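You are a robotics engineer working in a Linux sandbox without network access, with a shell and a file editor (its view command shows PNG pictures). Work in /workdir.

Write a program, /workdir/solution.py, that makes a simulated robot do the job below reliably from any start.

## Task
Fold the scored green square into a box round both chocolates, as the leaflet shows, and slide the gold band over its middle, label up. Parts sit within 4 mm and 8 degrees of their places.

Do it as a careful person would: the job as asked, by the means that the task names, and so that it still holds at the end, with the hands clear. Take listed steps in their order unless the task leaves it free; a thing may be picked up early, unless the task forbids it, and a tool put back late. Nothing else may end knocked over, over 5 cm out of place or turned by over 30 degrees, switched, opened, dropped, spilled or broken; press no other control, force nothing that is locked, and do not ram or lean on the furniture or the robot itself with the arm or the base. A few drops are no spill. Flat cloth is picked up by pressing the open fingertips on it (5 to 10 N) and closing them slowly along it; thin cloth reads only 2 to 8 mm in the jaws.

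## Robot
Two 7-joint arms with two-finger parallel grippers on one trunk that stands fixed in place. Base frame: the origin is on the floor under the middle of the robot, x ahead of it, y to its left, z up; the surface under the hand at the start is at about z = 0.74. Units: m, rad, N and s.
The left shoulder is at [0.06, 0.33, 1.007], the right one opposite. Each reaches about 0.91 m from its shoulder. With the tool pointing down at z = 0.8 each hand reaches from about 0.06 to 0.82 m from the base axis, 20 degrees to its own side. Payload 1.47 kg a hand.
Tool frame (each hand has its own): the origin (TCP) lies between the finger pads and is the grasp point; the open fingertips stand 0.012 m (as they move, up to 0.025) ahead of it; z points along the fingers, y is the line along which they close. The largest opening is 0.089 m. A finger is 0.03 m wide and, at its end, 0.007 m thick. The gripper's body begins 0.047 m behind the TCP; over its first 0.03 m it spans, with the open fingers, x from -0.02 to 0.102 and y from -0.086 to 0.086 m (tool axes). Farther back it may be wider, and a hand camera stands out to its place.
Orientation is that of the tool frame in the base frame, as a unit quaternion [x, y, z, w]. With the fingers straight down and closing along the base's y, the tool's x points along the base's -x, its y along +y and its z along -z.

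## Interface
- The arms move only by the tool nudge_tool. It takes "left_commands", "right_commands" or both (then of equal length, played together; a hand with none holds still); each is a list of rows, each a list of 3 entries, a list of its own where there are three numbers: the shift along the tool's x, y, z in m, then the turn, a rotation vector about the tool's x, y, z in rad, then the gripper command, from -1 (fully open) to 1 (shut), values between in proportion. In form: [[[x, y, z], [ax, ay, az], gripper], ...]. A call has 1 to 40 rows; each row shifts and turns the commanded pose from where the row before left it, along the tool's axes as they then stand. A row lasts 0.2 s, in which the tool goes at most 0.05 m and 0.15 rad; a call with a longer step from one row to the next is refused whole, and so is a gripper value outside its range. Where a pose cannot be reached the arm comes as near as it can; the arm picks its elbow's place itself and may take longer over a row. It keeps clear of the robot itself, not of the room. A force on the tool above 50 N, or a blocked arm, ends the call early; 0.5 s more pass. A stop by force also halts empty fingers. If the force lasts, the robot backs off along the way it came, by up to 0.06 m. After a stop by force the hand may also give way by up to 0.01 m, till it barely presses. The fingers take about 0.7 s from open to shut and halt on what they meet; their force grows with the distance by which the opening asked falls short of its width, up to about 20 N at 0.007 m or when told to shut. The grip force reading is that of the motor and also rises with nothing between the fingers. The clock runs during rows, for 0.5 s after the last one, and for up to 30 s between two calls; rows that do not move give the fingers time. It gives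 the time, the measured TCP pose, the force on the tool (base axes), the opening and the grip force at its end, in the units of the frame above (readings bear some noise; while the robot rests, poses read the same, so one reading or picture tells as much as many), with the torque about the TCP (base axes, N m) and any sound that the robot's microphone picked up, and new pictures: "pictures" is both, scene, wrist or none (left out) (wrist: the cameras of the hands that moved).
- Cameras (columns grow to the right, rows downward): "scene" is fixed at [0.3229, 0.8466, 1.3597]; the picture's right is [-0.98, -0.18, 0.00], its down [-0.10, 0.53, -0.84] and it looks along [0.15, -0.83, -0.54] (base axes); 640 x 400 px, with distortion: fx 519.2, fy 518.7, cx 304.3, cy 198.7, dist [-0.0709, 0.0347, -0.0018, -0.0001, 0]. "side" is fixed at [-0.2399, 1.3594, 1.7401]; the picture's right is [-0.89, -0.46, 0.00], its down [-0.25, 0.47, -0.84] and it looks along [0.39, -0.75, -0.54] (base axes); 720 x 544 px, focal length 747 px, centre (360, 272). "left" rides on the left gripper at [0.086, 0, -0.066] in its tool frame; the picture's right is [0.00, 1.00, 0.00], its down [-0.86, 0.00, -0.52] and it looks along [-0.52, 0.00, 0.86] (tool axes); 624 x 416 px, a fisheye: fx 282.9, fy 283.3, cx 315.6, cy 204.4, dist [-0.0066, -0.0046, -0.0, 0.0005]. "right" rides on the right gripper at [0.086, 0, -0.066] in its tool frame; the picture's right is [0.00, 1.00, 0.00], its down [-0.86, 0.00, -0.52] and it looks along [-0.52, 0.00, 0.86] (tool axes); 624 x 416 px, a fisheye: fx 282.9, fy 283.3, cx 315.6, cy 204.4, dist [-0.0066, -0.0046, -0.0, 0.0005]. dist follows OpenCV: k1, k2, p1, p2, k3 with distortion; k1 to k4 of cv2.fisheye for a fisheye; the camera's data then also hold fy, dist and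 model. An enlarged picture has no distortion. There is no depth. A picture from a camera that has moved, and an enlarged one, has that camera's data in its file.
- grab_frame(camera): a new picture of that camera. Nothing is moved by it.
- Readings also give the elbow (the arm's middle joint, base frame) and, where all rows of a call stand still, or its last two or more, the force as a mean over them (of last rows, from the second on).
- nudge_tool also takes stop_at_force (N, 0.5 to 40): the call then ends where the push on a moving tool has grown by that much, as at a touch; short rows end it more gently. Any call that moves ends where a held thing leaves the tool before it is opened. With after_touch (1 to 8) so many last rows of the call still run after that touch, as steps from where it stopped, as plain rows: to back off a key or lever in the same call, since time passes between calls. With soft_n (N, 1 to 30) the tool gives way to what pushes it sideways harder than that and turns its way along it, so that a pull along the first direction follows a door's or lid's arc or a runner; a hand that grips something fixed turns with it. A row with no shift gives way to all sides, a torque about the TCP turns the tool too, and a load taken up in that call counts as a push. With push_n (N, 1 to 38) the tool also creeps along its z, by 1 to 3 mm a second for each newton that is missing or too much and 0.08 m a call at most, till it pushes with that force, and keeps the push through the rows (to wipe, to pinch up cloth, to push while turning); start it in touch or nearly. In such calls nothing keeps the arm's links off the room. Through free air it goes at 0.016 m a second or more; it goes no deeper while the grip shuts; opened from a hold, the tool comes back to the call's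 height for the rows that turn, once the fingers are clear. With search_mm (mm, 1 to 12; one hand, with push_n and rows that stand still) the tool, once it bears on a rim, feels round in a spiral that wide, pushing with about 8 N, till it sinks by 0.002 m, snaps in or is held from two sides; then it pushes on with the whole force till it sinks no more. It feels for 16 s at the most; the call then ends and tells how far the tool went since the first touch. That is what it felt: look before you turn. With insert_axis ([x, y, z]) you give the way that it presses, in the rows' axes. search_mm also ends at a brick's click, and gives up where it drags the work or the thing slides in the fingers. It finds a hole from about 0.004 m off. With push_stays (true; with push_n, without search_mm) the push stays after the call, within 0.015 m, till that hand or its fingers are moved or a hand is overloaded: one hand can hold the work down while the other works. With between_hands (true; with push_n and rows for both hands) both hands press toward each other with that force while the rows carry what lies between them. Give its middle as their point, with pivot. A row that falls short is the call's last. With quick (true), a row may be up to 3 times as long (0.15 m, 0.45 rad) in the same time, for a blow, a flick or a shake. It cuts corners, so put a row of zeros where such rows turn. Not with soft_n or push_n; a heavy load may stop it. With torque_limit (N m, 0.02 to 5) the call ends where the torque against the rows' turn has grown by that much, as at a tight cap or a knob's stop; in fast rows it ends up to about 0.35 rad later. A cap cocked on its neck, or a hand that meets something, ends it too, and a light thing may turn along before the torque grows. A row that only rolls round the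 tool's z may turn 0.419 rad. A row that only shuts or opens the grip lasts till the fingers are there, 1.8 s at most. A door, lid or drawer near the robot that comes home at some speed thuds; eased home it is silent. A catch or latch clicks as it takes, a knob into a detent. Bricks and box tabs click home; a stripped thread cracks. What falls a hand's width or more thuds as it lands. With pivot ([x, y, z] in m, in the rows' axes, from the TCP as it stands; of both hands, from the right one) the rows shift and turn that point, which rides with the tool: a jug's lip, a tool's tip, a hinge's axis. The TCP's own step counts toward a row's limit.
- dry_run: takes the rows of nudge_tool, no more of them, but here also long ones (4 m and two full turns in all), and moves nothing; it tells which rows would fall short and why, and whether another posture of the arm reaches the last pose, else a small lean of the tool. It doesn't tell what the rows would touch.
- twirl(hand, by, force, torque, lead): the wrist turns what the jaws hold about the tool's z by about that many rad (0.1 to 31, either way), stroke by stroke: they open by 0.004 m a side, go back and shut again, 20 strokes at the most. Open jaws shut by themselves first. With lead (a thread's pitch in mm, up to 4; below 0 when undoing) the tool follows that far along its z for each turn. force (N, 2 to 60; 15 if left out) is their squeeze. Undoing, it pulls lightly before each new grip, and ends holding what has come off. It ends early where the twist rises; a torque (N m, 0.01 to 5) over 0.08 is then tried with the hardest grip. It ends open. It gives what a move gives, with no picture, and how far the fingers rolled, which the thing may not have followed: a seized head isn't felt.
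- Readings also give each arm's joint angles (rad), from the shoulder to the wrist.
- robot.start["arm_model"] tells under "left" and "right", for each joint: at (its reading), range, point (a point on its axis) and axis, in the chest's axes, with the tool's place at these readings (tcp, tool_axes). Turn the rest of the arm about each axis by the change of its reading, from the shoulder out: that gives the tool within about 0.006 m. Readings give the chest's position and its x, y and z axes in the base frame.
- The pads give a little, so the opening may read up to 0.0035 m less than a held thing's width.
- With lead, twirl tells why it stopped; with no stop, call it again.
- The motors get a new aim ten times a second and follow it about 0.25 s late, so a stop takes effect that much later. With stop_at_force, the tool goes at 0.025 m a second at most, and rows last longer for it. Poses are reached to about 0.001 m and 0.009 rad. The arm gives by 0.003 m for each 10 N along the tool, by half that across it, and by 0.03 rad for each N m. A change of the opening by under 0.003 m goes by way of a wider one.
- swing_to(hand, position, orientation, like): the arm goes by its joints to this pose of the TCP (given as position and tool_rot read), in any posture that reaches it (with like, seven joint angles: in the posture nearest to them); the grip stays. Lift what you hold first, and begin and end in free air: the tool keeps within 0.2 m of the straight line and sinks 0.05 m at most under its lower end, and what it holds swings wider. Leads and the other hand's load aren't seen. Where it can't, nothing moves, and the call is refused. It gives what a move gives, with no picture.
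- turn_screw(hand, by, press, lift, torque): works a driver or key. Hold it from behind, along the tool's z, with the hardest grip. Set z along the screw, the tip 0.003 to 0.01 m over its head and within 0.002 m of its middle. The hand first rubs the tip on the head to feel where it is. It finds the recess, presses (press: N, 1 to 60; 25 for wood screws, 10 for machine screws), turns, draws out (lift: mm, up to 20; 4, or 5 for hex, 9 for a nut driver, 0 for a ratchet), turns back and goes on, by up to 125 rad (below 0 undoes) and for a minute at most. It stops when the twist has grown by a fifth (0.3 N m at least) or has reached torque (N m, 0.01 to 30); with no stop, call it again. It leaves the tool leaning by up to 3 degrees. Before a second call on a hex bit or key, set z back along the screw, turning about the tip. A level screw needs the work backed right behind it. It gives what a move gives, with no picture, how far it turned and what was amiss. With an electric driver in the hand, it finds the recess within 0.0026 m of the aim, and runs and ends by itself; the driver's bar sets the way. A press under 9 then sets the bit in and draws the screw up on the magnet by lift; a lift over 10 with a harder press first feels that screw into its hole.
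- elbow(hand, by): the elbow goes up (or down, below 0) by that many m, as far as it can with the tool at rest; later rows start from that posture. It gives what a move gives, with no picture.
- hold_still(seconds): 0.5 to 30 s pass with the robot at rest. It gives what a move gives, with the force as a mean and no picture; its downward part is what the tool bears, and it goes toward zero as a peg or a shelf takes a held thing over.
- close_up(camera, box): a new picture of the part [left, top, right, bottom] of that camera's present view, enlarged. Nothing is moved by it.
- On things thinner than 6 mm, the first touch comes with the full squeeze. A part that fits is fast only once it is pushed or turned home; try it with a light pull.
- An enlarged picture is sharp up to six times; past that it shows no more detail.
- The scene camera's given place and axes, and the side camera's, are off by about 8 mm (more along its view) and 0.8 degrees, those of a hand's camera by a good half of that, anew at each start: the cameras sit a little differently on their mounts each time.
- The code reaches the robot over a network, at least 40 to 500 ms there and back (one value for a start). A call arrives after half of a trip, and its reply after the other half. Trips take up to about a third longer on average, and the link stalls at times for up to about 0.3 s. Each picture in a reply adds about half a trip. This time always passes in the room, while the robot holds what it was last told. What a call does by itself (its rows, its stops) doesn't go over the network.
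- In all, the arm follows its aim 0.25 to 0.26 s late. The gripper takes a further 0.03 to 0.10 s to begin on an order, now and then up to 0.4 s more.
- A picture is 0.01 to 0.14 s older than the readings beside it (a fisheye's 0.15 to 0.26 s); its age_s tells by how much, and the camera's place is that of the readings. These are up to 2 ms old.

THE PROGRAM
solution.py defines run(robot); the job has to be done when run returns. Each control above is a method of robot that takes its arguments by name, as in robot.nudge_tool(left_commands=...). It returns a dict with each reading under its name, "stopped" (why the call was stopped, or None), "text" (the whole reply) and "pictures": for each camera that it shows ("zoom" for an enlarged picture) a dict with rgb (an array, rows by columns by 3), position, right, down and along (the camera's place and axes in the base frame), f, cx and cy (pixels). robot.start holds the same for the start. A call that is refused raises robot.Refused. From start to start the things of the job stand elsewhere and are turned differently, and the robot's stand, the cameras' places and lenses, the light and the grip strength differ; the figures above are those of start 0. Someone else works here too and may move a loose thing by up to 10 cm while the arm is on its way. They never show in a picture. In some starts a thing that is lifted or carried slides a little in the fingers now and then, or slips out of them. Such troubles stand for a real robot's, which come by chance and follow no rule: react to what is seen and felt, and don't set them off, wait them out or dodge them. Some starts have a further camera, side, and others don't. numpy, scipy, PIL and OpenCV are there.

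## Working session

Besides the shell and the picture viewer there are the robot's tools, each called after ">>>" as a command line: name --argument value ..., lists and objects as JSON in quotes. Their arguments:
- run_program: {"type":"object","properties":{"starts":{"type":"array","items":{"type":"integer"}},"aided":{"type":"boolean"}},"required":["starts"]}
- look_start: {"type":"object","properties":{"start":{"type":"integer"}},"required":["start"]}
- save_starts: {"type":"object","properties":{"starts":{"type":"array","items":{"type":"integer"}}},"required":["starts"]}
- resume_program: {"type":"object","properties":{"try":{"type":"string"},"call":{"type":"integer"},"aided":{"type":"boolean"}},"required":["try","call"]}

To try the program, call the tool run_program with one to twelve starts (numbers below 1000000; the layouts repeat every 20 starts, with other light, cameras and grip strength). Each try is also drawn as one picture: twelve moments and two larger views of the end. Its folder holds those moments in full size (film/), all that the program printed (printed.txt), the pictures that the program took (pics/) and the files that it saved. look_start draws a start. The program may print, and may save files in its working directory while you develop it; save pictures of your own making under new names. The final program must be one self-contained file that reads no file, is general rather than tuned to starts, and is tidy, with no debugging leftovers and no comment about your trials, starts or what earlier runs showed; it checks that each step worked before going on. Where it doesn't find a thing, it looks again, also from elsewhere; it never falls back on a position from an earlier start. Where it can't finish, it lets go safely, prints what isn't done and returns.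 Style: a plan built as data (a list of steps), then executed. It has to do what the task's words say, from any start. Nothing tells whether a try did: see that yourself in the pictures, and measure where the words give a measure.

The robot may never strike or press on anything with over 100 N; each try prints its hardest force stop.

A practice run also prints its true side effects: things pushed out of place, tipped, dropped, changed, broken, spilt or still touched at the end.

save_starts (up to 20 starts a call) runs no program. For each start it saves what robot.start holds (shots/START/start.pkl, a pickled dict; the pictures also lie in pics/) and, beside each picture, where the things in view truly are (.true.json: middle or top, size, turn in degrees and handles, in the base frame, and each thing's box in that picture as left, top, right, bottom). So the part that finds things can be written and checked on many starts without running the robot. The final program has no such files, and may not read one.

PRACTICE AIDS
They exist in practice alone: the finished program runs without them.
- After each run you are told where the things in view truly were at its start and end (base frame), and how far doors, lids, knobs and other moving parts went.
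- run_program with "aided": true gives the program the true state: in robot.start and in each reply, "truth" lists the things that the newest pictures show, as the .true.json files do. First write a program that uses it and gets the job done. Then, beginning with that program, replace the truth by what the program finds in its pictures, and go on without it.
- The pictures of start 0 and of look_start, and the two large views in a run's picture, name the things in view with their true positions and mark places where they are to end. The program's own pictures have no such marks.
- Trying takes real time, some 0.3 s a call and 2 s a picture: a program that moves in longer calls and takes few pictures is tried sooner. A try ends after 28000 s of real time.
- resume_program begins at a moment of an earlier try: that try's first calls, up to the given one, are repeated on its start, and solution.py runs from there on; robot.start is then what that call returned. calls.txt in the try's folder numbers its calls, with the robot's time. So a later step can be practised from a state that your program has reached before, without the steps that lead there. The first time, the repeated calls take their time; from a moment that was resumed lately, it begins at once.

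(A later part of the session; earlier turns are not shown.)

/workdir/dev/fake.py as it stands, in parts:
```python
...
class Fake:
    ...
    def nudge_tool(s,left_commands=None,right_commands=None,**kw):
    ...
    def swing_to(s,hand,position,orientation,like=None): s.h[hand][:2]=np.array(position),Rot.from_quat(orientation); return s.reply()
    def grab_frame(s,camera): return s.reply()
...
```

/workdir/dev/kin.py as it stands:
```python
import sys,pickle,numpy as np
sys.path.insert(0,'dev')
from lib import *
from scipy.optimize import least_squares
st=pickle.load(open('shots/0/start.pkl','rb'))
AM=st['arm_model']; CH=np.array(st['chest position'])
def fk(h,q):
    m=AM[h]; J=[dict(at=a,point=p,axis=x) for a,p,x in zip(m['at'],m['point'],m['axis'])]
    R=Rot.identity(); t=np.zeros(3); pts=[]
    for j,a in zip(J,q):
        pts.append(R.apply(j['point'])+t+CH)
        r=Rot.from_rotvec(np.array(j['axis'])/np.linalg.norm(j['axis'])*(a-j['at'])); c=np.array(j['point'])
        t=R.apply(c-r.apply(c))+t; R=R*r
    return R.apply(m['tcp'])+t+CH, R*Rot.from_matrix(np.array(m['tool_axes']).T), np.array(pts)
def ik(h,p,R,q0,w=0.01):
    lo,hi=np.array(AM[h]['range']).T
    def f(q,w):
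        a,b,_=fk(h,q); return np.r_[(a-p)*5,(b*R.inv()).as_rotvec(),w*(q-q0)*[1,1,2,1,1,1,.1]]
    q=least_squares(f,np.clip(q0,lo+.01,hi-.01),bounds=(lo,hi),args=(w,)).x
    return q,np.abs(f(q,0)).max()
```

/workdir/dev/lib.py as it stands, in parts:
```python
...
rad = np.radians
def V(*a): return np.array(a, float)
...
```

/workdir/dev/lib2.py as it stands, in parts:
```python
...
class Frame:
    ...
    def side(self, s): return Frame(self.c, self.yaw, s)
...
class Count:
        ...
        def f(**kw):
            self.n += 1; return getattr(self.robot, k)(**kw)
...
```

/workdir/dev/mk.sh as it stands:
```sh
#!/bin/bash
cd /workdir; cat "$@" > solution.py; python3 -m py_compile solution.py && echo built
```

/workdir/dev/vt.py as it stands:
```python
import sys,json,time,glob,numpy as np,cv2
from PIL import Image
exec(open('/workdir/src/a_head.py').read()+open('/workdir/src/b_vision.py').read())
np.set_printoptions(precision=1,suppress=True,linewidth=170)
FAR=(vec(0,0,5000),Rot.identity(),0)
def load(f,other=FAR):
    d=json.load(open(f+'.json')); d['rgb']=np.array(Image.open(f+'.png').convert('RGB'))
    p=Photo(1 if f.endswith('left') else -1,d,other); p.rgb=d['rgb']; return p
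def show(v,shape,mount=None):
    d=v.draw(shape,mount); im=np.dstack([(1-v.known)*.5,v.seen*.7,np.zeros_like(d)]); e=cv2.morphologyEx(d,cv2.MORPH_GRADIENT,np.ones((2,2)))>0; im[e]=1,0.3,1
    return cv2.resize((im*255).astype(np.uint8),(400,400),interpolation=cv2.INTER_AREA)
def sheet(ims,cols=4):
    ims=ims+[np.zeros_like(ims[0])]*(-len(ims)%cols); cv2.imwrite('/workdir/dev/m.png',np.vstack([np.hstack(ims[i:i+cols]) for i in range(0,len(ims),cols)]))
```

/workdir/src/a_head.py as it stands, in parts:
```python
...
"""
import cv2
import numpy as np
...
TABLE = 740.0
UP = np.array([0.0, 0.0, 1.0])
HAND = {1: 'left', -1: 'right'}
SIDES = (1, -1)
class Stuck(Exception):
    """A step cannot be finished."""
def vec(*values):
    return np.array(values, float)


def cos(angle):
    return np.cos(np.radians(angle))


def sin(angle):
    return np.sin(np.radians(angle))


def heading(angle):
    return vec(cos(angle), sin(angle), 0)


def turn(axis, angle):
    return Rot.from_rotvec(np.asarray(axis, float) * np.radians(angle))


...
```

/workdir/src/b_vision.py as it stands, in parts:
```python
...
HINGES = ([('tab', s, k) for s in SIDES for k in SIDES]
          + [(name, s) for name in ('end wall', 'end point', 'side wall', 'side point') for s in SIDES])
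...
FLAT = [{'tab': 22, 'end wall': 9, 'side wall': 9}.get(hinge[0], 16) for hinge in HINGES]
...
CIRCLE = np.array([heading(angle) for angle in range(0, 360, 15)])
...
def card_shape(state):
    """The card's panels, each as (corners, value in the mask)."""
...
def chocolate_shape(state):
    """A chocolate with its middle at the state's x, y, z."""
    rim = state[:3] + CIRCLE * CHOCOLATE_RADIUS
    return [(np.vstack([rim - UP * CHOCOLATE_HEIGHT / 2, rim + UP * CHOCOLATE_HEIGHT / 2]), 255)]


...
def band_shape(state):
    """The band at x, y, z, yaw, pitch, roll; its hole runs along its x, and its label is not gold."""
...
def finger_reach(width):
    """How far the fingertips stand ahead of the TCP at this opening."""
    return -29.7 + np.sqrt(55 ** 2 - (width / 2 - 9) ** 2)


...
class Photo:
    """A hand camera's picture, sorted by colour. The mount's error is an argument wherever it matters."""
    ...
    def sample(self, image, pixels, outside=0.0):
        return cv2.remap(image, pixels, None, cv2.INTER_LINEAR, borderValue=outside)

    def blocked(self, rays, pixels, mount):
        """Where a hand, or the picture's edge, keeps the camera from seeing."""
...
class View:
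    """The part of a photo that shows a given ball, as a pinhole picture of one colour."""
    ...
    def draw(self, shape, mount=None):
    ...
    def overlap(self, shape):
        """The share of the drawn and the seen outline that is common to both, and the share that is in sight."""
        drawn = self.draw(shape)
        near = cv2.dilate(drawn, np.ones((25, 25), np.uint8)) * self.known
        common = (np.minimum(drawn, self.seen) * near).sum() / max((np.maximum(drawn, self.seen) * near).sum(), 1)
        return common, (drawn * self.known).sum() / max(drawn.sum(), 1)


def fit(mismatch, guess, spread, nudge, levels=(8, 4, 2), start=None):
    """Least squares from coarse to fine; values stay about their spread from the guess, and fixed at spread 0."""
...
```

View /workdir/dev/m.png

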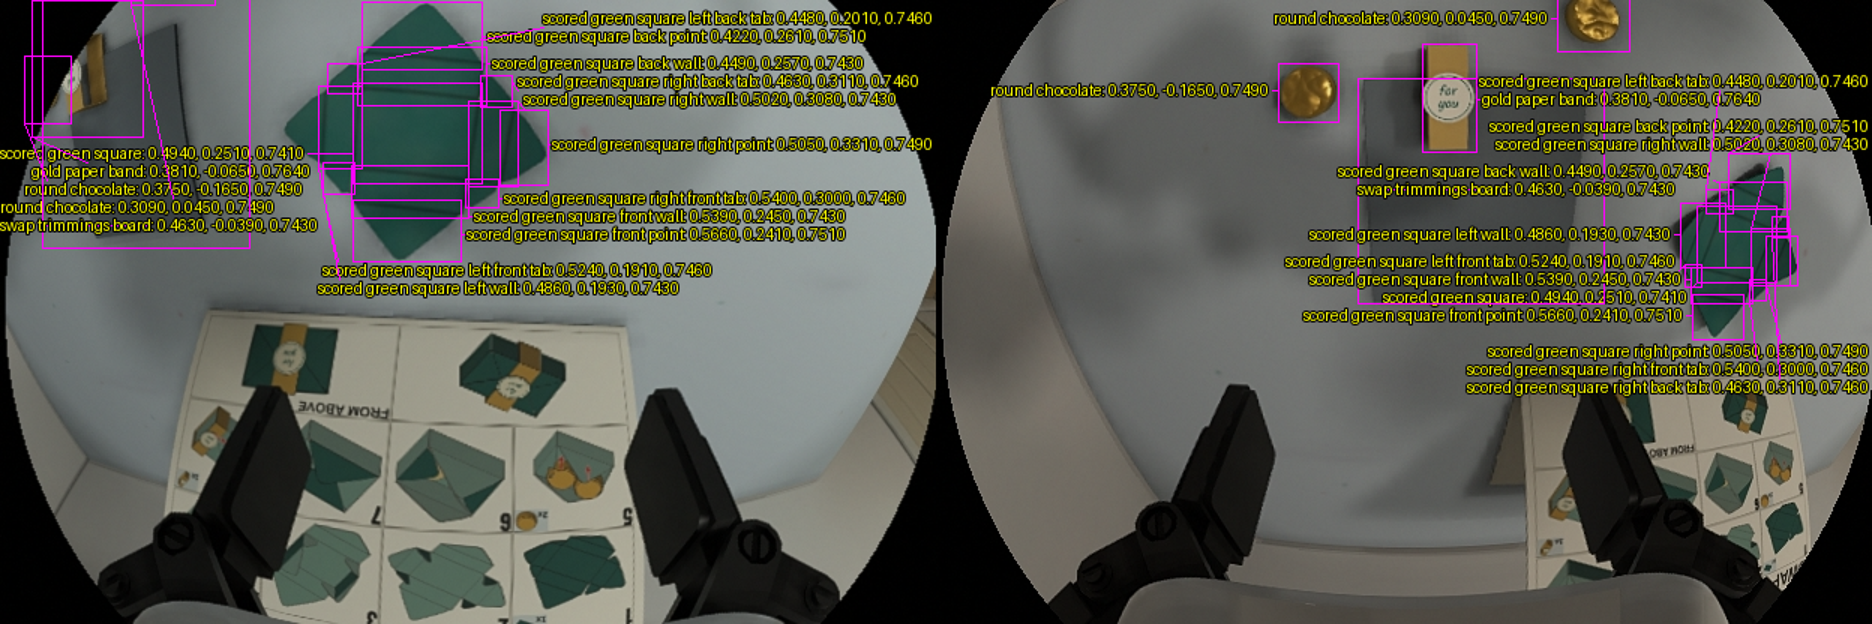

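```bash
cd /workdir; cat > src/c_arms.py <<'EOF'

# ---------------------------------------------------------------- arms

Way = namedtuple('Way', 'place tool width rows', defaults=(None, None, None, 1))
OPEN = 89
FINGER_CORNER = vec(-15, 0, finger_reach(0))
POSTURES = {
    (1, 'reach in'): [-0.4, 0.3, 0, 2.2, 1.1, 1.1, -2.7], (-1, 'reach in'): [0.8, 0.6, 0, 1.6, 1.3, 0.7, -2.2],
    (1, 'end'): [-0.4, 0.1, 0, 2.3, 0.6, 0.9, 0.9], (-1, 'end'): [0.8, 0.5, 0, 1.7, 0.5, 0.8, 1.8],
    (1, 'side'): [0, 0.4, 0, 1.8, 0.1, 1.3, 0.2], (-1, 'side'): [1.0, 0.5, 0, 1.7, -0.5, 0.9, -1.7],
    (1, 'down'): [0, 0, 0, 2.2, 0, 1, 0], (-1, 'down'): [0.6, 0.2, 0, 1.9, 0, 1, -2.4]}


def lean(out, tilt, camera_under=False):
    """The tool pointing down and leaning back toward a level direction, its camera on top or underneath."""
    x = out if camera_under else -out
    return turn(np.cross(UP, out), tilt) * Rot.from_matrix(np.array([x, np.cross(-UP, x), -UP]).T)


def at(point, tool, part, width=None, rows=1):
    """The waypoint that brings a part of the hand, given in its own axes, to a point."""
    return Way(point - tool.apply(part), tool, width, rows)


def pause(rows):
    return Way(rows=rows)


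class Arms:
    """Both arms, commanded by waypoints in the base frame. Side 1 is the left one and -1 the right one."""

    def __init__(self, robot):
        self.robot, self.reading = robot, robot.start
        self.aim = {s: Way(*self.pose(s), min(self.width(s), OPEN)) for s in SIDES}

    def pose(self, s):
        return np.array(self.reading[HAND[s] + '_position']) * 1000, Rot.from_quat(self.reading[HAND[s] + '_tool_rot'])

    def where(self, s, part):
        place, tool = self.pose(s)
        return place + tool.apply(part)

    def width(self, s):
        return self.reading[HAND[s] + '_width'] * 1000

    def force(self, s):
        return np.array(self.reading[HAND[s] + '_contact_force'])

    def grip_force(self, s):
        return self.reading[HAND[s] + '_finger_force']

    def by(self, s, shift, rows=1):
        return Way(self.aim[s].place + shift, rows=rows)

    def forget_aim(self, s):
        self.aim[s] = Way(*self.pose(s), self.aim[s].width)

    def spread_out(self, s, ways, step, swivel):
        """Waypoints cut into poses that lie one row apart."""
        last, poses = self.aim[s], []
        for way in ways:
            way = Way(*[old if new is None else new for old, new in zip(last, way)])
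            change = (last.tool.inv() * way.tool).as_rotvec()
            count = int(np.ceil(max(way.rows, np.linalg.norm(way.place - last.place) / step, np.linalg.norm(change) / swivel)))
            poses += [Way(last.place + (way.place - last.place) * share, last.tool * Rot.from_rotvec(change * share),
                          last.width + (way.width - last.width) * share) for share in np.arange(1, count + 1) / count]
            last = way
        return poses

    def rows(self, s, poses):
        rows = []
        for pose in poses:
            last, self.aim[s] = self.aim[s], pose
            rows.append([(last.tool.inv().apply(pose.place - last.place) / 1000).tolist(),
                         (last.tool.inv() * pose.tool).as_rotvec().tolist(), float(np.clip(1 - 2 * pose.width / OPEN, -1, 1))])
        return rows

    def move_both(self, ways, step=30, swivel=0.12, **options):
        """Follow each side's waypoints; tell whether the hands arrived."""
        paths = {s: self.spread_out(s, ways[s], step, swivel) for s in ways}
        length = max(map(len, paths.values()))
        paths = {s: path + path[-1:] * (length - len(path)) for s, path in paths.items()}
        for first in range(0, length, 40):
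            commands = {HAND[s] + '_commands': self.rows(s, path[first:first + 40]) for s, path in paths.items()}
            self.reading = self.robot.nudge_tool(**commands, **options)
            astray = [s for s in paths if self.reading['stopped'] or np.linalg.norm(self.pose(s)[0] - self.aim[s].place) > 7
                      or (self.pose(s)[1].inv() * self.aim[s].tool).magnitude() > 0.05]
            for s in astray:
                self.forget_aim(s)
            if 'held thing left' in (self.reading['stopped'] or ''):
                s = astray[0]
                done = np.argmin([np.linalg.norm(pose.place - self.aim[s].place) for pose in paths[s]])
                return self.move_both({s: path[done:] for s, path in paths.items()}, step, swivel, **options)
            if astray:
                return False
        return True

    def move(self, s, *ways, **options):
        return self.move_both({s: ways}, **options)

    def travel(self, s, *ways, **options):
        """A move that has to arrive."""
        if not self.move(s, *ways, **options):
            raise Stuck(f'the {HAND[s]} hand did not get through ({self.reading["stopped"] or "out of reach"})')

    def jaws(self, s, width, wait=0):
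        self.move(s, Way(width=width), *[pause(wait)] * (wait > 0))

    def swing(self, s, place, tool, posture):
        self.reading = self.robot.swing_to(hand=HAND[s], position=(place / 1000).tolist(),
                                           orientation=tool.as_quat().tolist(), like=POSTURES[s, posture])
        self.forget_aim(s)
        if np.linalg.norm(self.aim[s].place - place) > 10:
            raise Stuck(f'the {HAND[s]} arm did not get into its posture')

    def press(self, directions, force, tries=8):
        """Creep on along each side's direction till it pushes with about this force; tell whether it does."""
        self.move_both({s: [pause(3)] for s in directions})
        for _ in range(tries):
            lack = {s: force + self.force(s) @ direction for s, direction in directions.items()}
            if max(lack.values()) < 0.2 * force:
                return True
            self.move_both({s: [self.by(s, direction * np.clip(0.38 * lack[s], 0, 1.8)), pause(3)]
                            for s, direction in directions.items()})
        return False

    def shift_exactly(self, shifts, within):
        """Small shifts, made good by the readings where the joints stick."""
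        goals = {s: self.pose(s)[0] + shift for s, shift in shifts.items()}
        along = {s: shift / np.linalg.norm(shift) for s, shift in shifts.items()}
        for _ in range(4):
            lack = {s: (goals[s] - self.pose(s)[0]) @ along[s] for s in shifts}
            if max(map(abs, lack.values())) < within:
                return
            self.move_both({s: [self.by(s, along[s] * 0.8 * lack[s] * (abs(lack[s]) > within)), pause(3)] for s in shifts})

    def squeeze(self, s, width, force, least):
        """Shut on something of about this width; tell whether something at least so wide is held."""
        ask = width - force / 2.9
        for _ in range(3):
            self.jaws(s, ask, wait=3)
            if self.grip_force(s) > 0.7 * force or self.width(s) < least:
                break
            ask = min(ask - 0.5, self.width(s) - force / 2.9)
        return self.holds(s, least)

    def holds(self, s, least):
        return self.width(s) > max(least, self.aim[s].width + 0.6) and self.grip_force(s) > 1.5

    def photo(self, s):
        picture = self.robot.grab_frame(camera=HAND[s])['pictures'][HAND[s]]
        return Photo(s, picture, (*self.pose(-s), self.width(-s)))

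EOF
sed -i 's/^import cv2$/from collections import namedtuple\n\nimport cv2/' src/a_head.py
cat > src/d_eyes.py <<'EOF'

# ---------------------------------------------------------------- finding things

MAP_GRAIN = 2.0
MAP = np.stack(np.meshgrid(np.arange(150, 760, MAP_GRAIN), np.arange(-480, 620, MAP_GRAIN)), -1)
CARD_NUDGE = vec(0.5, 0.5, 0.5, 1, *[2] * 12)
BAND_NUDGE = vec(0.5, 0.5, 1, 1, 2, 2)


class Eyes:
    """Finds the card, the chocolates and the band in photos."""

    def __init__(self):
        self.mount = {s: np.zeros(6) for s in SIDES}

    def views(self, photos, colour, middle, radius):
        return [View(photo, self.mount[photo.side], colour, middle, radius) for photo in photos]

    def blobs(self, photos, colour, height, least_area, most_area):
        """Places of a colour's patches at a height over the table, on which all photos that show them agree."""
        points = np.dstack([MAP, np.full(MAP.shape[:2], TABLE + height)])
        seen, known = np.zeros((2, *MAP.shape[:2]))
        for photo in photos:
            place, axes = photo.pose(self.mount[photo.side])
            rays = (points - place) @ axes.T
            pixels = photo.pixels(rays)
            clear = (1 - photo.blocked(rays, pixels, self.mount[photo.side])) * (rays[..., 2] > 0)
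            clear = clear / np.linalg.norm(rays, axis=2) ** 4
            seen += clear * photo.sample(photo.masks[colour], pixels)
            known += clear
        mask = cv2.morphologyEx((seen > 0.6 * known).astype(np.uint8), cv2.MORPH_CLOSE, np.ones((3, 3), np.uint8))
        _, _, stats, middles = cv2.connectedComponentsWithStats(mask)
        return [vec(*(MAP[0, 0] + middle * MAP_GRAIN), TABLE + height)
                for area, middle in zip(stats[1:, cv2.CC_STAT_AREA] * MAP_GRAIN ** 2, middles[1:]) if least_area < area < most_area]

    def clearest(self, photos, point, count):
        """The photos that show a point best."""
        def rank(photo):
            ray = photo.axes @ (point - photo.position)
            ring = (point + CIRCLE * 30 - photo.position) @ photo.axes.T
            hidden = photo.sample(photo.hidden, photo.pixels(ring[None]), 1.0).mean()
            return np.linalg.norm(ray) * (1 + 3 * hidden) + 1e4 * (ray[2] < 0)
        return sorted(photos, key=rank)[:count]

    @staticmethod
    def match(views, shape, guess, spread, nudge, **options):
        """A shape fitted to views: its state, the misfit, and how well the outlines agree."""
        def mismatch(state, coarse):
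            drawn = shape(state)
            return np.concatenate([view.mismatch(drawn, coarse) for view in views])
        state, misfit = fit(mismatch, np.array(guess, float), np.array(spread, float), nudge, **options)
        agree, in_sight = np.array([view.overlap(shape(state)) for view in views]).T
        return state, misfit, np.average(agree, weights=in_sight + 1e-6) * (in_sight.max() > 0.25)

    def search_card(self, photos, folds):
        """The card wherever it lies, or None."""
        best = None
        for point in self.blobs(photos, 'green', 8, 2500, 45000):
            views = self.views(self.clearest(photos, point, 1), 'green', point, 140)
            for yaw in range(0, 180, 30):
                found = self.match(views, card_shape, [*point[:2], yaw, 0, *folds], [40, 40, 40, 4] + [0] * 12,
                                   CARD_NUDGE, levels=(16, 8, 4))
                if found[2] > 0.85 and (best is None or found[1] < best[1]):
                    best = found
        return None if best is None else best[0] * (np.arange(16) != 3)

    def track_card(self, photos, guess, hinge_spread):
        """The card near where it is expected, or None."""
        views = self.views(photos, 'green', vec(*guess[:2], TABLE + 15), 125)
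        state, _, agree = self.match(views, card_shape, guess, [8, 8, 6, 0, *hinge_spread], CARD_NUDGE)
        return state if agree > 0.87 else None

    def calibrate(self, photos, card):
        """Fit one camera's mount, and the flat card, to its photos; give the card, or None if they disagree."""
        s = photos[0].side
        views = self.views(photos, 'green', vec(*card[:2], TABLE + 5), 130)

        def mismatch(values, coarse):
            drawn = card_shape(values[:16])
            return np.concatenate([view.mismatch(drawn, coarse, values[16:]) for view in views])
        values = np.concatenate([card[:4], FLAT, np.zeros(6)])
        nudge = np.concatenate([CARD_NUDGE, [0.5] * 3, [0.15] * 3])
        rough, _ = fit(mismatch, values, vec(15, 15, 8, 0, *[0] * 12, 6, 6, 6, 0.6, 0.6, 0.6), nudge, levels=(16, 8, 4))
        values, _ = fit(mismatch, values, vec(15, 15, 8, 0, *[1.5] * 12, 6, 6, 6, 0.6, 0.6, 0.6), nudge, levels=(2,), start=rough)
        for view in views:
            view.mount = values[16:]
        if min(view.overlap(card_shape(values[:16]))[0] for view in views) < 0.94:
            return None
        self.mount[s] = values[16:]
        return values[:16]

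    def track_chocolate(self, photos, guess, spread=(10, 10, 3)):
        views = self.views(photos, 'gold', guess, 44)
        state, _, agree = self.match(views, chocolate_shape, guess, spread, vec(0.5, 0.5, 1))
        return state, agree

    def track_band(self, photos, guess, spread=(10, 10, 3, 15, 5, 5), shape=band_shape, **options):
        views = self.views(photos, 'gold', guess[:3], 68)
        state, _, agree = self.match(views, shape, guess, spread, BAND_NUDGE, **options)
        return state, agree

    def search_chocolates(self, photos):
        """All chocolates that lie on the table, the surest first."""
        found = []
        for point in self.blobs(photos, 'gold', 12, 600, 4500):
            seeds = [point + offset for offset in [np.zeros(3), *CIRCLE[::4] * 20]]
            for seed in seeds:
                if all(np.linalg.norm(seed - state) > 32 for _, state in found):
                    state, agree = self.track_chocolate(self.clearest(photos, seed, 2), seed)
                    if agree > 0.7 and 4 < state[2] - TABLE < 21 and all(np.linalg.norm(state - other) > 32 for _, other in found):
                        found.append((agree, state))
                    elif seed is seeds[0] and agree < 0.35:
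                        break
        return [state for _, state in sorted(found, key=lambda item: -item[0])]

    def search_band(self, photos):
        """The band wherever it stands, or None. Its label parts it into two gold patches."""
        points = self.blobs(photos, 'gold', 32, 150, 4500)
        pairs = [(a, b) for i, a in enumerate(points) for b in points[:i] if 35 < np.linalg.norm(a - b) < 70]
        seeds = [((a + b) / 2, np.degrees(np.arctan2(*(a - b)[1::-1])) + 90) for a, b in pairs]
        seeds += [(point, yaw) for point in points for yaw in range(0, 180, 45)]
        best = (None, 0.7)
        for point, yaw in seeds:
            guess = vec(*point[:2], TABLE + 20, yaw, 0, 0)
            state, agree = self.track_band(self.clearest(photos, point, 2), guess, (15, 15, 3, 30, 0, 4), levels=(8, 4))
            if agree > best[1] and 12 < state[2] - TABLE < 30:
                best = (state, agree)
            if best[1] > 0.85:
                break
        return best[0]

EOF
cat > src/e_job.py <<'EOF'

# ---------------------------------------------------------------- the job

SPOT = (415, 305, 100)
HOME = {1: vec(390, 560, 990), -1: vec(410, -250, 990)}
LOOKOUTS = [(-1, vec(440, -20, 990)), (-1, HOME[-1]), (1, vec(440, 270, 990)), (1, HOME[1])]
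CALIBRATION_LOOKS = [(0, 52, 0, 240), (45, 30, 0, 320), (20, 10, 50, 200), (20, 10, -50, 200), (0, 40, 0, 190)]
CAMERA, GAZE = vec(86, 0, -66), vec(-sin(20), 0, cos(20))


def own_side(s, toward_robot=0):
    """The level direction from the work toward a hand's own side."""
    return heading(SPOT[2] + s * toward_robot) * s


class Job:
    def __init__(self, robot):
        self.arms, self.eyes = Arms(robot), Eyes()
        self.folds = dict(zip(HINGES, FLAT))
        self.card = self.band = None
        self.chocolates, self.photos = [], []

    # ------------------------------------------------------------ looking round

    def go_home(self, s):
        place = self.arms.aim[s].place
        self.arms.travel(s, Way(vec(*place[:2], max(place[2], TABLE + 170))), Way(HOME[s]), step=45)
        self.arms.swing(s, HOME[s], lean(own_side(s, 10), 31), 'reach in')

    def gaze(self, s, point, tool, distance):
        self.arms.travel(s, at(point, tool, CAMERA + GAZE * distance), step=45)
        return self.arms.photo(s)

    def look_round(self, shift=0):
        self.photos = []
        for s, place in LOOKOUTS:
            self.arms.travel(s, Way(place + vec(shift, 0, 0), lean(own_side(s, 10), 31), 0), step=45)
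            self.photos.append(self.arms.photo(s))

    def find_card(self):
        for shift in (0, -70, 50):
            self.look_round(shift)
            self.card = self.eyes.search_card(self.photos, list(self.folds.values()))
            if self.card is not None:
                return
        raise Stuck('the green square is not in sight')

    def get_ready(self):
        self.arms.move_both({s: [Way(HOME[s], width=0)] for s in SIDES}, step=45)
        for s in SIDES:
            self.go_home(s)
        self.find_card()

    def calibrate(self, s):
        for _ in range(3):
            middle = vec(*self.card[:2], TABLE)
            photos = [self.gaze(s, middle, lean(own_side(s, around), tilt) * turn(UP, roll), distance)
                      for around, tilt, roll, distance in CALIBRATION_LOOKS]
            self.arms.travel(s, self.arms.by(s, UP * 60), Way(HOME[s], lean(own_side(s, 10), 31)), step=45)
            card = self.eyes.calibrate(photos, self.card)
            if card is not None:
                self.card = card
                return
            self.find_card()
        raise Stuck(f'the {HAND[s]} camera\'s pictures of the green square do not agree')
EOF
cat > dev/x1.py <<'EOF'

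import pickle, time
np.set_printoptions(precision=1, suppress=True, linewidth=170)
def run(robot):
    j = Job(robot); t = time.time()
    j.get_ready(); print('card', j.card[:4], time.time() - t)
    for s in (-1, 1):
        t = time.time(); j.calibrate(s); print(s, j.card, np.array2string(j.eyes.mount[s], precision=2), time.time() - t)
    t = time.time(); print('choc', j.eyes.search_chocolates(j.photos), time.time() - t)
    t = time.time(); print('band', j.eyes.search_band(j.photos), time.time() - t)
EOF
dev/mk.sh src/a_head.py src/b_vision.py src/c_arms.py src/d_eyes.py src/e_job.py dev/x1.py
```

```text
built
```

>>> run_program --starts '[14,15]' --aided true

```text
start 14: the program ran to its end; ended at 74 s after 35 calls; force stops 0; side effects: none; picture: runs/028_start14/film.png
truly, at the start (base frame, m): scored green square middle [0.368, 0.345, 0.741], turned 88.0 degrees; gold paper band middle [0.52, 0.029, 0.761], turned -110.0 degrees; round chocolate middle [0.407, 0.2, 0.749], turned -81.0 degrees; round chocolate middle [0.475, 0.206, 0.749], turned -50.0 degrees; scored green square back point middle [0.295, 0.347, 0.751], turned to 16.0 degrees (shut 90.0, open 0.0); scored green square right back tab middle [0.331, 0.401, 0.746], turned to 22.0 degrees (shut 90.0, open 0.0); scored green square right point middle [0.371, 0.426, 0.749], turned to 16.0 degrees (shut 90.0, open 0.0); scored green square back wall middle [0.322, 0.346, 0.743], turned to 9.0 degrees (shut 90.0, open 0.0); scored green square right wall middle [0.37, 0.402, 0.743], turned to 8.9 degrees (shut 90.0, open 0.0); scored green square right front tab middle [0.408, 0.399, 0.746], turned to 22.0 degrees (shut 90.0, open 0.0); scored green square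 left back tab middle [0.328, 0.291, 0.746], turned to 22.0 degrees (shut 90.0, open 0.0); scored green square front wall middle [0.414, 0.343, 0.743], turned to 9.0 degrees (shut 90.0, open 0.0); swap trimmings board middle [0.387, -0.002, 0.743], turned -102.0 degrees; scored green square left wall middle [0.366, 0.287, 0.743], turned to 8.9 degrees (shut 90.0, open 0.0); scored green square front point middle [0.441, 0.342, 0.751], turned to 16.0 degrees (shut 86.0, open 0.0); scored green square left point middle [0.365, 0.264, 0.749], turned to 16.0 degrees (shut 90.0, open 0.0)
truly, at the end (base frame, m): scored green square middle [0.368, 0.345, 0.741], turned 88.0 degrees; gold paper band middle [0.52, 0.029, 0.761], turned -110.0 degrees; round chocolate middle [0.407, 0.2, 0.749], turned -81.0 degrees; round chocolate middle [0.475, 0.206, 0.749], turned -50.0 degrees; scored green square right point middle [0.371, 0.426, 0.749], turned to 16.0 degrees (shut 90.0, open 0.0); scored green square right front tab middle [0.408, 0.399, 0.746], turned to 22.0 degrees (shut 90.0, open 0.0); scored green square right wall middle [0.37, 0.402, 0.743], turned to 8.9 degrees (shut 90.0, open 0.0); scored green square right back tab middle [0.331, 0.401, 0.746], turned to 22.0 degrees (shut 90.0, open 0.0); scored green square front point middle [0.441, 0.342, 0.751], turned to 16.0 degrees (shut 86.0, open 0.0); scored green square front wall middle [0.414, 0.343, 0.743], turned to 9.0 degrees (shut 90.0, open 0.0); scored green square back point middle [0.295, 0.347, 0.751], turned to 16.0 degrees (shut 90.0, open 0.0); scored green square back wall middle [0.322, 0.346, 0.743], turned to 9.0 degrees (shut 90.0, open 0.0); swap trimmings board middle [0.387, -0.002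, 0.743], turned -102.0 degrees; scored green square left front tab middle [0.405, 0.288, 0.746], turned to 22.0 degrees (shut 90.0, open 0.0); scored green square left back tab middle [0.328, 0.291, 0.746], turned to 22.0 degrees (shut 90.0, open 0.0); scored green square left wall middle [0.366, 0.287, 0.743], turned to 8.9 degrees (shut 90.0, open 0.0)
truly, parts that move: scored green square back point turns from 90 (shut) to 0 (open) degrees: 16 at the start, 16 to 16 on the way, 16 at the end; scored green square right back tab turns from 90 (shut) to 0 (open) degrees: 22 at the start, 22 to 22 on the way, 22 at the end; scored green square right point turns from 90 (shut) to 0 (open) degrees: 16 at the start, 16 to 16 on the way, 16 at the end; scored green square back wall turns from 90 (shut) to 0 (open) degrees: 9 at the start, 9 to 9 on the way, 9 at the end; scored green square right wall turns from 90 (shut) to 0 (open) degrees: 8.9 at the start, 8.9 to 8.9 on the way, 8.9 at the end; scored green square right front tab turns from 90 (shut) to 0 (open) degrees: 22 at the start, 22 to 22 on the way, 22 at the end; scored green square left back tab turns from 90 (shut) to 0 (open) degrees: 22 at the start, 22 to 22 on the way, 22 at the end; scored green square front wall turns from 90 (shut) to 0 (open) degrees: 9 at the start, 9 to 9 on the way, 9 at the end
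card [363.7 346.8  88.3   0. ] 17.757591009140015
-1 [367.2 344.1  87.6   0.   20.9  22.5  22.3  20.8   6.5   8.4  16.2  16.6   8.    8.2  16.6  15.9] [-3.69 -1.95  0.52 -0.38  0.28  0.81] 28.07128643989563
1 [367.6 344.7  87.8   0.   21.4  21.9  21.7  21.3   8.    7.4  16.3  16.    8.1   7.6  15.6  16.4] [-4.7  -3.26  4.15  0.12  0.04  0.35] 22.555649280548096
choc [array([408.2, 199.8, 746.4]), array([476.7, 206. , 745.6]), array([501.4,  33.8, 755.1])] 1.3851878643035889
band [521.7  27.4 758.9 249.1   0.   -6.8] 0.20319676399230957

start 15: the program ran to its end; ended at 72 s after 35 calls; force stops 0; side effects: none; picture: runs/028_start15/film.png
truly, at the start (base frame, m): scored green square middle [0.519, 0.09, 0.741], turned 100.0 degrees; gold paper band middle [0.389, -0.268, 0.762], turned -34.0 degrees; round chocolate middle [0.611, -0.074, 0.749], turned 80.0 degrees; round chocolate middle [0.422, -0.119, 0.755], turned 102.0 degrees; scored green square back point middle [0.447, 0.077, 0.751], turned to 16.0 degrees (shut 90.0, open 0.0); scored green square right back tab middle [0.471, 0.138, 0.746], turned to 22.0 degrees (shut 90.0, open 0.0); scored green square back wall middle [0.474, 0.082, 0.743], turned to 9.0 degrees (shut 90.0, open 0.0); scored green square right point middle [0.505, 0.17, 0.749], turned to 16.0 degrees (shut 90.0, open 0.0); scored green square right wall middle [0.509, 0.147, 0.743], turned to 8.9 degrees (shut 90.0, open 0.0); scored green square left back tab middle [0.491, 0.029, 0.746], turned to 22.0 degrees (shut 90.0, open 0.0); scored green square right front tab middle [0.547, 0.152, 0.746], turned to 22.0 degrees (shut 90.0, open 0.0); scored green square left wall middle [0.53, 0.033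, 0.743], turned to 8.9 degrees (shut 90.0, open 0.0); scored green square front wall middle [0.564, 0.099, 0.743], turned to 9.0 degrees (shut 90.0, open 0.0); scored green square left point middle [0.534, 0.011, 0.749], turned to 16.0 degrees (shut 90.0, open 0.0); scored green square front point middle [0.591, 0.103, 0.751], turned to 16.0 degrees (shut 86.0, open 0.0); scored green square left front tab middle [0.567, 0.043, 0.746], turned to 22.0 degrees (shut 90.0, open 0.0)
truly, at the end (base frame, m): scored green square middle [0.519, 0.09, 0.741], turned 100.0 degrees; gold paper band middle [0.389, -0.268, 0.762], turned -34.0 degrees; round chocolate middle [0.611, -0.074, 0.749], turned 80.0 degrees; round chocolate middle [0.422, -0.119, 0.755], turned 102.0 degrees; swap trimmings board middle [0.494, -0.173, 0.743], turned -88.0 degrees; scored green square left point middle [0.534, 0.011, 0.749], turned to 16.0 degrees (shut 90.0, open 0.0); scored green square left back tab middle [0.491, 0.029, 0.746], turned to 22.0 degrees (shut 90.0, open 0.0); scored green square left wall middle [0.53, 0.033, 0.743], turned to 8.9 degrees (shut 90.0, open 0.0); scored green square back point middle [0.447, 0.077, 0.751], turned to 16.0 degrees (shut 90.0, open 0.0); scored green square left front tab middle [0.567, 0.043, 0.746], turned to 22.0 degrees (shut 90.0, open 0.0); scored green square back wall middle [0.474, 0.082, 0.743], turned to 9.0 degrees (shut 90.0, open 0.0)
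truly, parts that move: scored green square back point turns from 90 (shut) to 0 (open) degrees: 16 at the start, 16 to 16 on the way, 16 at the end; scored green square right back tab turns from 90 (shut) to 0 (open) degrees: 22 at the start, 22 to 22 on the way, 22 at the end; scored green square back wall turns from 90 (shut) to 0 (open) degrees: 9 at the start, 9 to 9 on the way, 9 at the end; scored green square right point turns from 90 (shut) to 0 (open) degrees: 16 at the start, 16 to 16 on the way, 16 at the end; scored green square right wall turns from 90 (shut) to 0 (open) degrees: 8.9 at the start, 8.9 to 8.9 on the way, 8.9 at the end; scored green square left back tab turns from 90 (shut) to 0 (open) degrees: 22 at the start, 22 to 22 on the way, 22 at the end; scored green square right front tab turns from 90 (shut) to 0 (open) degrees: 22 at the start, 22 to 22 on the way, 22 at the end; scored green square left wall turns from 90 (shut) to 0 (open) degrees: 8.9 at the start, 8.9 to 8.9 on the way, 8.9 at the end
card [510.8  93.6 100.3   0. ] 17.7485249042511
-1 [518.7  91.4  99.9   0.   20.9  21.9  23.   20.    6.6   7.6  15.3  14.3   8.8   7.8  15.4  16.2] [ 5.85 -2.86 -0.24 -1.03  0.19  0.52] 24.66460371017456
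1 [518.6  90.7  99.7   0.   21.2  22.6  21.6  21.8   8.    7.   16.8  16.7   7.9   8.4  15.6  16.8] [-0.1  -3.98 -4.72 -0.85  0.04 -0.01] 26.279788970947266
choc [array([610.6, -76.8, 745.1]), array([ 419.3, -121.5,  751.8]), array([ 397.4, -255.3,  747.4])] 0.6755709648132324
band [ 384.6 -268.   762.3  146.1    0.    -3.6] 0.3293304443359375
```

```bash
cd /workdir; ls runs/028_start15/pics | grep png | tr '\n' ' '; cat >> dev/vt.py <<'EOF'
exec(open('/workdir/src/d_eyes.py').read())
def pics(run): return sorted(f[:-4] for f in glob.glob(f'/workdir/runs/{run}/pics/*.png') if ('left' in f or 'right' in f) and '/000_' not in f)
EOF
cat > dev/t3.py <<'EOF'
exec(open('/workdir/dev/vt.py').read())
ims=[]
for run,card,M,C,B in [('028_start14',[368,345,88],{-1:[-3.69,-1.95,.52,-.38,.28,.81],1:[-4.7,-3.26,4.15,.12,.04,.35]},[[407,200,749],[475,206,749]],[520,29,760.5,-110,0,5]),('028_start15',[519,90,100],{-1:[5.85,-2.86,-.24,-1.03,.19,.52],1:[-.1,-3.98,-4.72,-.85,.04,-.01]},[[611,-74,749],[422,-119,755]],[389,-268,761.5,-34,0,0])]:
    P=[load(f) for f in pics(run)]; e=Eyes(); e.mount={s:np.array(m) for s,m in M.items()}
    for p in (P[4],P[8]):
        v=e.views([p],'green',vec(*card[:2],745),125)[0]; st=np.array(card+[0]+FLAT,float); d=v.draw(card_shape(st))
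        per=cv2.arcLength(max(cv2.findContours((d>0).astype(np.uint8),0,1)[0],key=len),True)
        print('edge bias mm',((d-v.seen)*v.known).sum()/per*.5); ims.append(show(v,card_shape(st)))
    for c in C:
        for p in e.clearest(P,vec(*c),2):
            v=e.views([p],'gold',vec(*c),44)[0]; ims.append(show(v,chocolate_shape(vec(*c))))
    for p in e.clearest(P,vec(*B[:3]),2):
        v=e.views([p],'gold',vec(*B[:3]),68)[0]; ims.append(show(v,band_shape(vec(*B))))
sheet(ims)
EOF
python3 dev/t3.py
```

```text
000_left.png 000_right.png 000_scene.png 000_side.png 009_right.png 011_right.png 014_left.png 016_left.png 019_right.png 021_right.png 023_right.png 026_right.png 028_right.png 033_left.png 035_left.png 038_left.png 040_left.png 043_left.png edge bias mm 0.20687512
edge bias mm 0.17273152
edge bias mm 0.10867662
edge bias mm 0.34597906
```

View /workdir/dev/m.png

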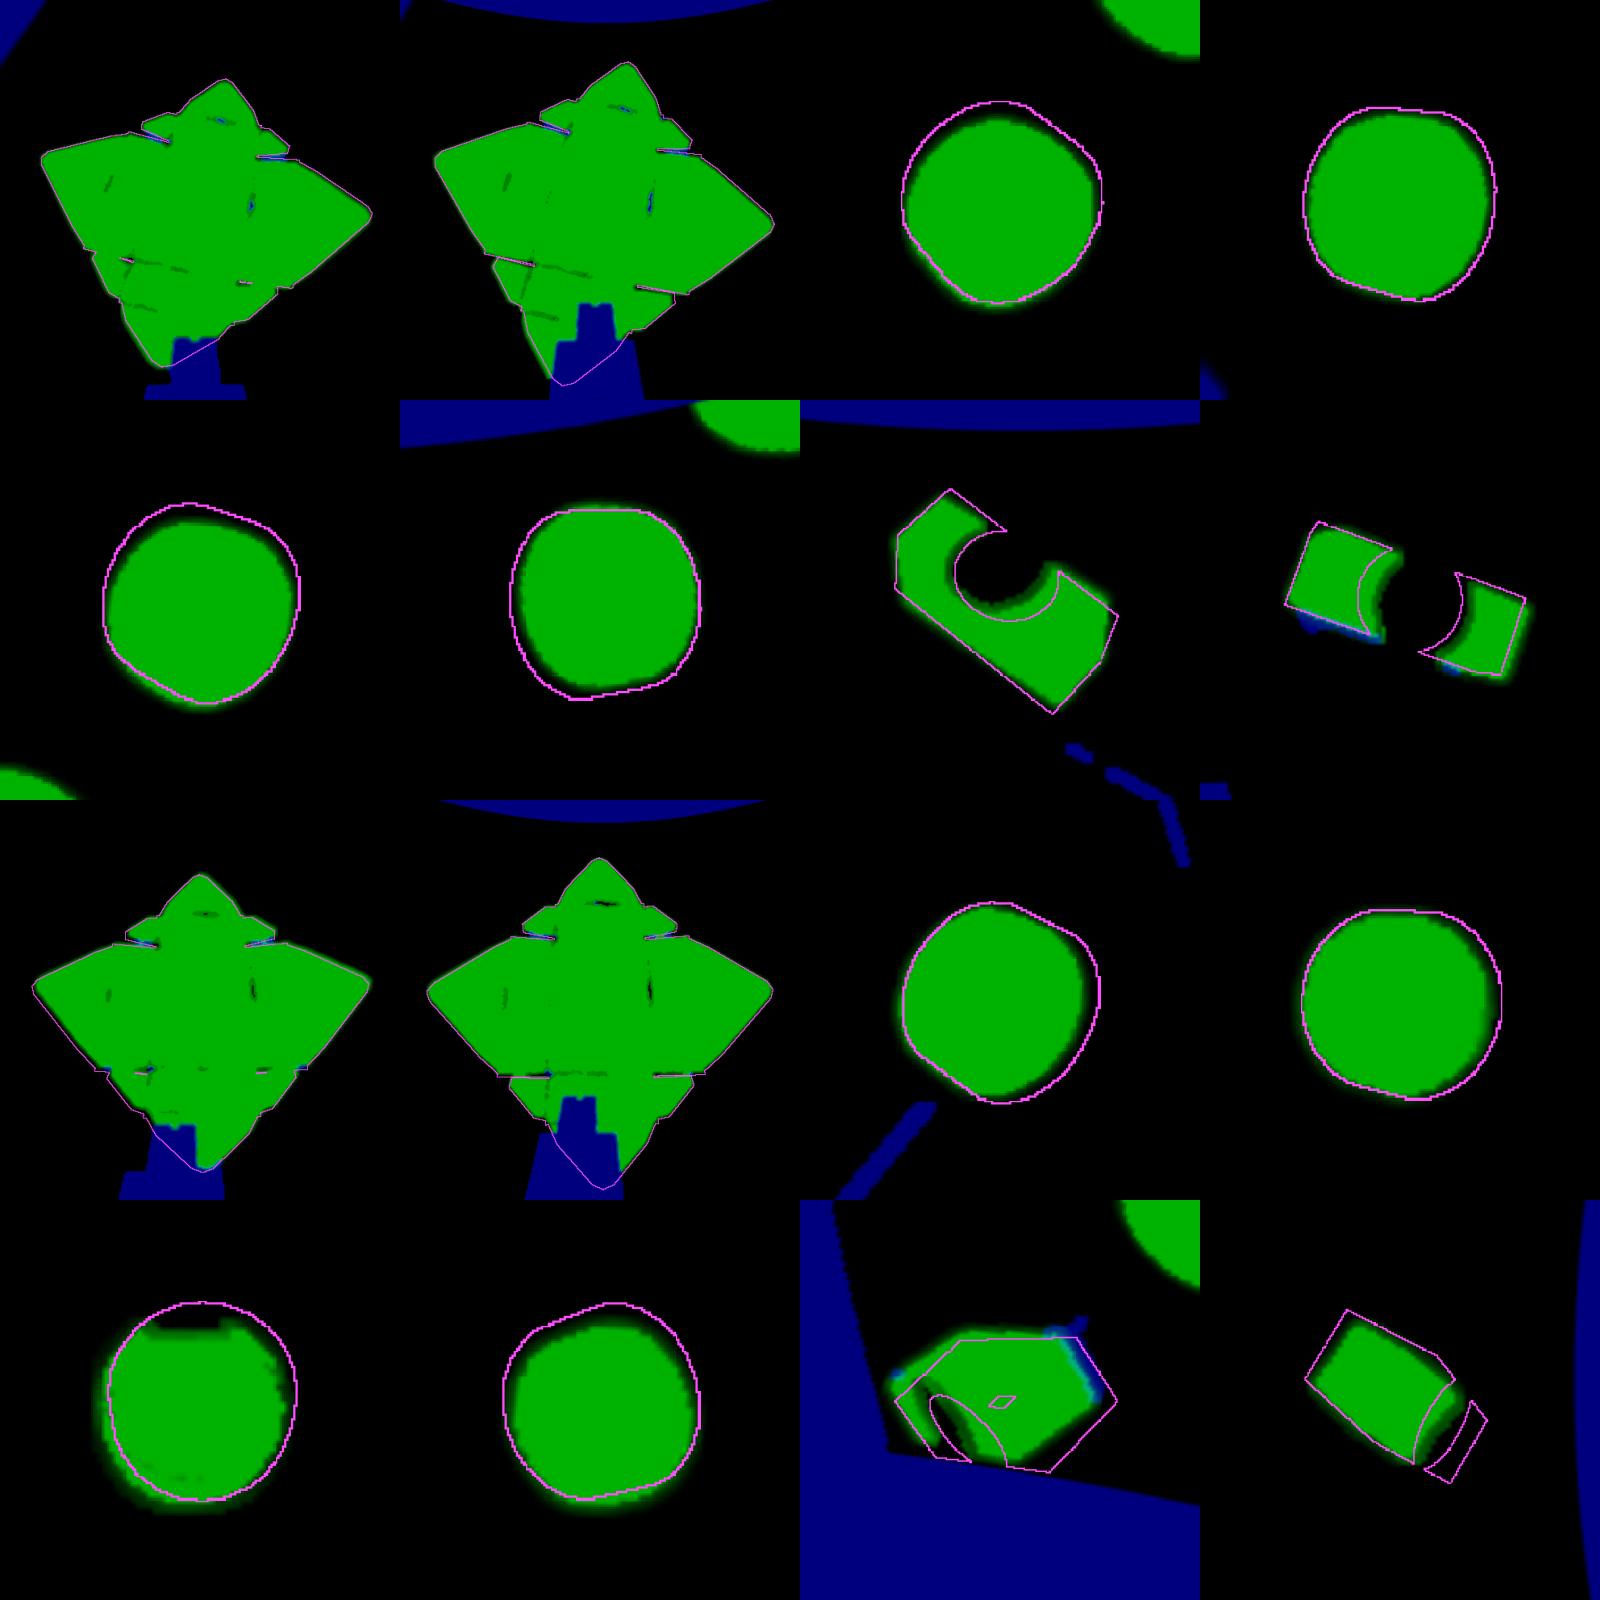

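```bash
cd /workdir; cat > dev/k1.py <<'EOF'
exec(open('dev/kin.py').read())
az=lambda a:V(np.cos(rad(a)),np.sin(rad(a)),0)
print('right vertical, camera azimuth -> j7')
for p in [(.44,.16),(.6,.11),(.3,0),(.55,-.1),(.38,-.29),(.3,-.2)]:
    q=np.array([0.6,0.2,0,1.9,0,1,-1.]); out=[]
    for a in (10,50,100,140,180,200,230):
        q,e=ik('right',V(*p,.77),lean(az(a),0,'out'),q); out.append('%d:%.1f,%.1f%s'%(a,q[4],q[6],'!' if e>.01 else ''))
    print(p,out)
print('left vertical')
for p in [(.42,.3),(.52,.09),(.31,.28),(.31,.1)]:
    q=np.array([0,0,0,2.2,0,1,0.]); out=[]
    for a in (-80,-40,10,60,100):
        q,e=ik('left',V(*p,.77),lean(az(a),0,'out'),q); out.append('%d:%.1f,%.1f%s'%(a,q[4],q[6],'!' if e>.01 else ''))
    print(p,out)
print('chocolate grasps, lean 36, azimuth -> j5,j7')
for h,q0,P,A in (('right',[0.8,0.6,0,1.6,1.3,0.7,-2.2],[(.64,-.22),(.4,-.2),(.3,.05),(.47,.2),(.6,.1),(.35,.17)],(320,300,280,250,215,180,150)),('left',[-0.4,0.3,0,2.2,1.1,1.1,-2.7],[(.61,-.1),(.4,-.15),(.28,.1),(.47,.2),(.6,.37),(.55,-.25)],(60,80,100,125,145,180,200))):
  for p in P:
    q=np.array(q0); out=[]
    for a in A:
        q,e=ik(h,V(*p,.77),lean(az(a),36,'up'),q); out.append('%d:%.1f,%.1f%s'%(a,q[4],q[6],'!' if e>.01 else ''))
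    print(h,p,out)
EOF
python3 dev/k1.py
```

```text
right vertical, camera azimuth -> j7
(0.44, 0.16) ['10:-0.0,0.8', '50:-0.0,0.1', '100:-0.0,-0.8', '140:-0.0,-1.5', '180:-0.0,-2.2', '200:-0.0,-2.6', '230:-0.1,-3.1']
(0.6, 0.11) ['10:-0.0,0.5', '50:-0.0,-0.2', '100:-0.0,-1.1', '140:-0.0,-1.8', '180:-0.0,-2.5', '200:-0.0,-2.8', '230:-0.7,-3.1']
(0.3, 0) ['10:-0.0,0.8', '50:-0.0,0.1', '100:-0.0,-0.8', '140:-0.0,-1.5', '180:-0.0,-2.2', '200:-0.0,-2.5', '230:-0.0,-3.1']
(0.55, -0.1) ['10:0.0,0.2', '50:0.0,-0.4', '100:0.0,-1.3', '140:0.0,-2.0', '180:0.0,-2.7', '200:0.0,-3.1', '230:-0.8,-3.1']
(0.38, -0.29) ['10:-0.0,-0.0', '50:-0.0,-0.7', '100:-0.0,-1.6', '140:-0.0,-2.3', '180:-0.0,-3.0', '200:-0.4,-3.1', '230:-1.2,-3.1']
(0.3, -0.2) ['10:-0.0,0.3', '50:-0.0,-0.4', '100:-0.0,-1.2', '140:-0.0,-1.9', '180:-0.0,-2.6', '200:-0.0,-3.0', '230:-0.7,-3.1']
left vertical
(0.42, 0.3) ['-80:-0.0,-1.3', '-40:-0.0,-0.6', '10:-0.0,0.3', '60:-0.0,1.1', '100:-0.0,1.8']
(0.52, 0.09) ['-80:-0.1,-0.9', '-40:-0.1,-0.2', '10:-0.1,0.7', '60:-0.1,1.6', '100:-0.1,2.3']
(0.31, 0.28) ['-80:0.0,-1.2', '-40:0.0,-0.5', '10:0.0,0.4', '60:0.0,1.2', '100:0.0,1.9']
(0.31, 0.1) ['-80:-0.0,-0.6', '-40:-0.0,0.0', '10:-0.0,0.9', '60:-0.0,1.8', '100:-0.0,2.5']
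chocolate grasps, lean 36, azimuth -> j5,j7
right (0.64, -0.22) ['320:0.5,-2.6', '300:0.7,-2.4', '280:0.8,-2.3', '250:1.2,-2.1', '215:1.7,-1.9', '180:2.1,-1.7', '150:2.4,-1.5']
right (0.4, -0.2) ['320:0.6,-2.7', '300:0.8,-2.6', '280:1.0,-2.5', '250:1.6,-2.5', '215:2.6,-2.8', '180:2.9,-2.1', '150:3.1,-1.6']
right (0.3, 0.05) ['320:0.9,-2.4', '300:1.2,-2.3', '280:1.6,-2.3', '250:2.5,-2.6', '215:3.0,-2.2', '180:3.0,-1.6', '150:3.1,-1.2']
right (0.47, 0.2) ['320:0.7,-2.1', '300:0.9,-1.9', '280:1.1,-1.8', '250:1.3,-1.5', '215:0.8,-0.2', '180:0.1,1.1', '150:0.1,1.6']
right (0.6, 0.1) ['320:0.5,-2.0!', '300:0.6,-1.9', '280:0.8,-1.8', '250:1.0,-1.5', '215:0.8,-0.6', '180:-0.0,1.0', '150:-0.1,1.5']
right (0.35, 0.17) ['320:0.9,-2.2', '300:1.1,-2.1', '280:1.4,-2.0', '250:2.0,-2.1', '215:1.7,-1.1', '180:2.3,-1.2', '150:1.9,-1.1!']
left (0.61, -0.1) ['60:0.7,-1.9', '80:0.8,-1.8', '100:1.0,-1.6', '125:1.1,-1.3', '145:0.8,-0.6', '180:0.0,0.9', '200:-0.1,1.3']
left (0.4, -0.15) ['60:0.9,-2.0', '80:1.2,-2.0', '100:1.5,-2.0', '125:2.3,-2.1', '145:2.2,-1.6', '180:2.5,-1.4', '200:2.6,-1.4']
left (0.28, 0.1) ['60:1.1,-2.6', '80:1.5,-2.5', '100:2.0,-2.6', '125:2.8,-2.9', '145:3.1,-2.5', '180:3.1,-1.6', '200:3.1,-1.4']
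left (0.47, 0.2) ['60:0.7,-2.5', '80:0.9,-2.4', '100:1.2,-2.4', '125:1.8,-2.4', '145:2.4,-2.6', '180:3.1,-2.4', '200:3.0,-1.9']
left (0.6, 0.37) ['60:0.5,-2.6', '80:0.6,-2.4', '100:0.8,-2.3', '125:1.2,-2.2', '145:1.5,-2.1', '180:2.4,-2.3', '200:2.6,-2.1']
left (0.55, -0.25) ['60:0.6,-1.6', '80:0.8,-1.5', '100:0.8,-1.3', '125:0.6,-0.6', '145:0.3,0.2', '180:-0.2,1.2', '200:-0.1,1.5']
```

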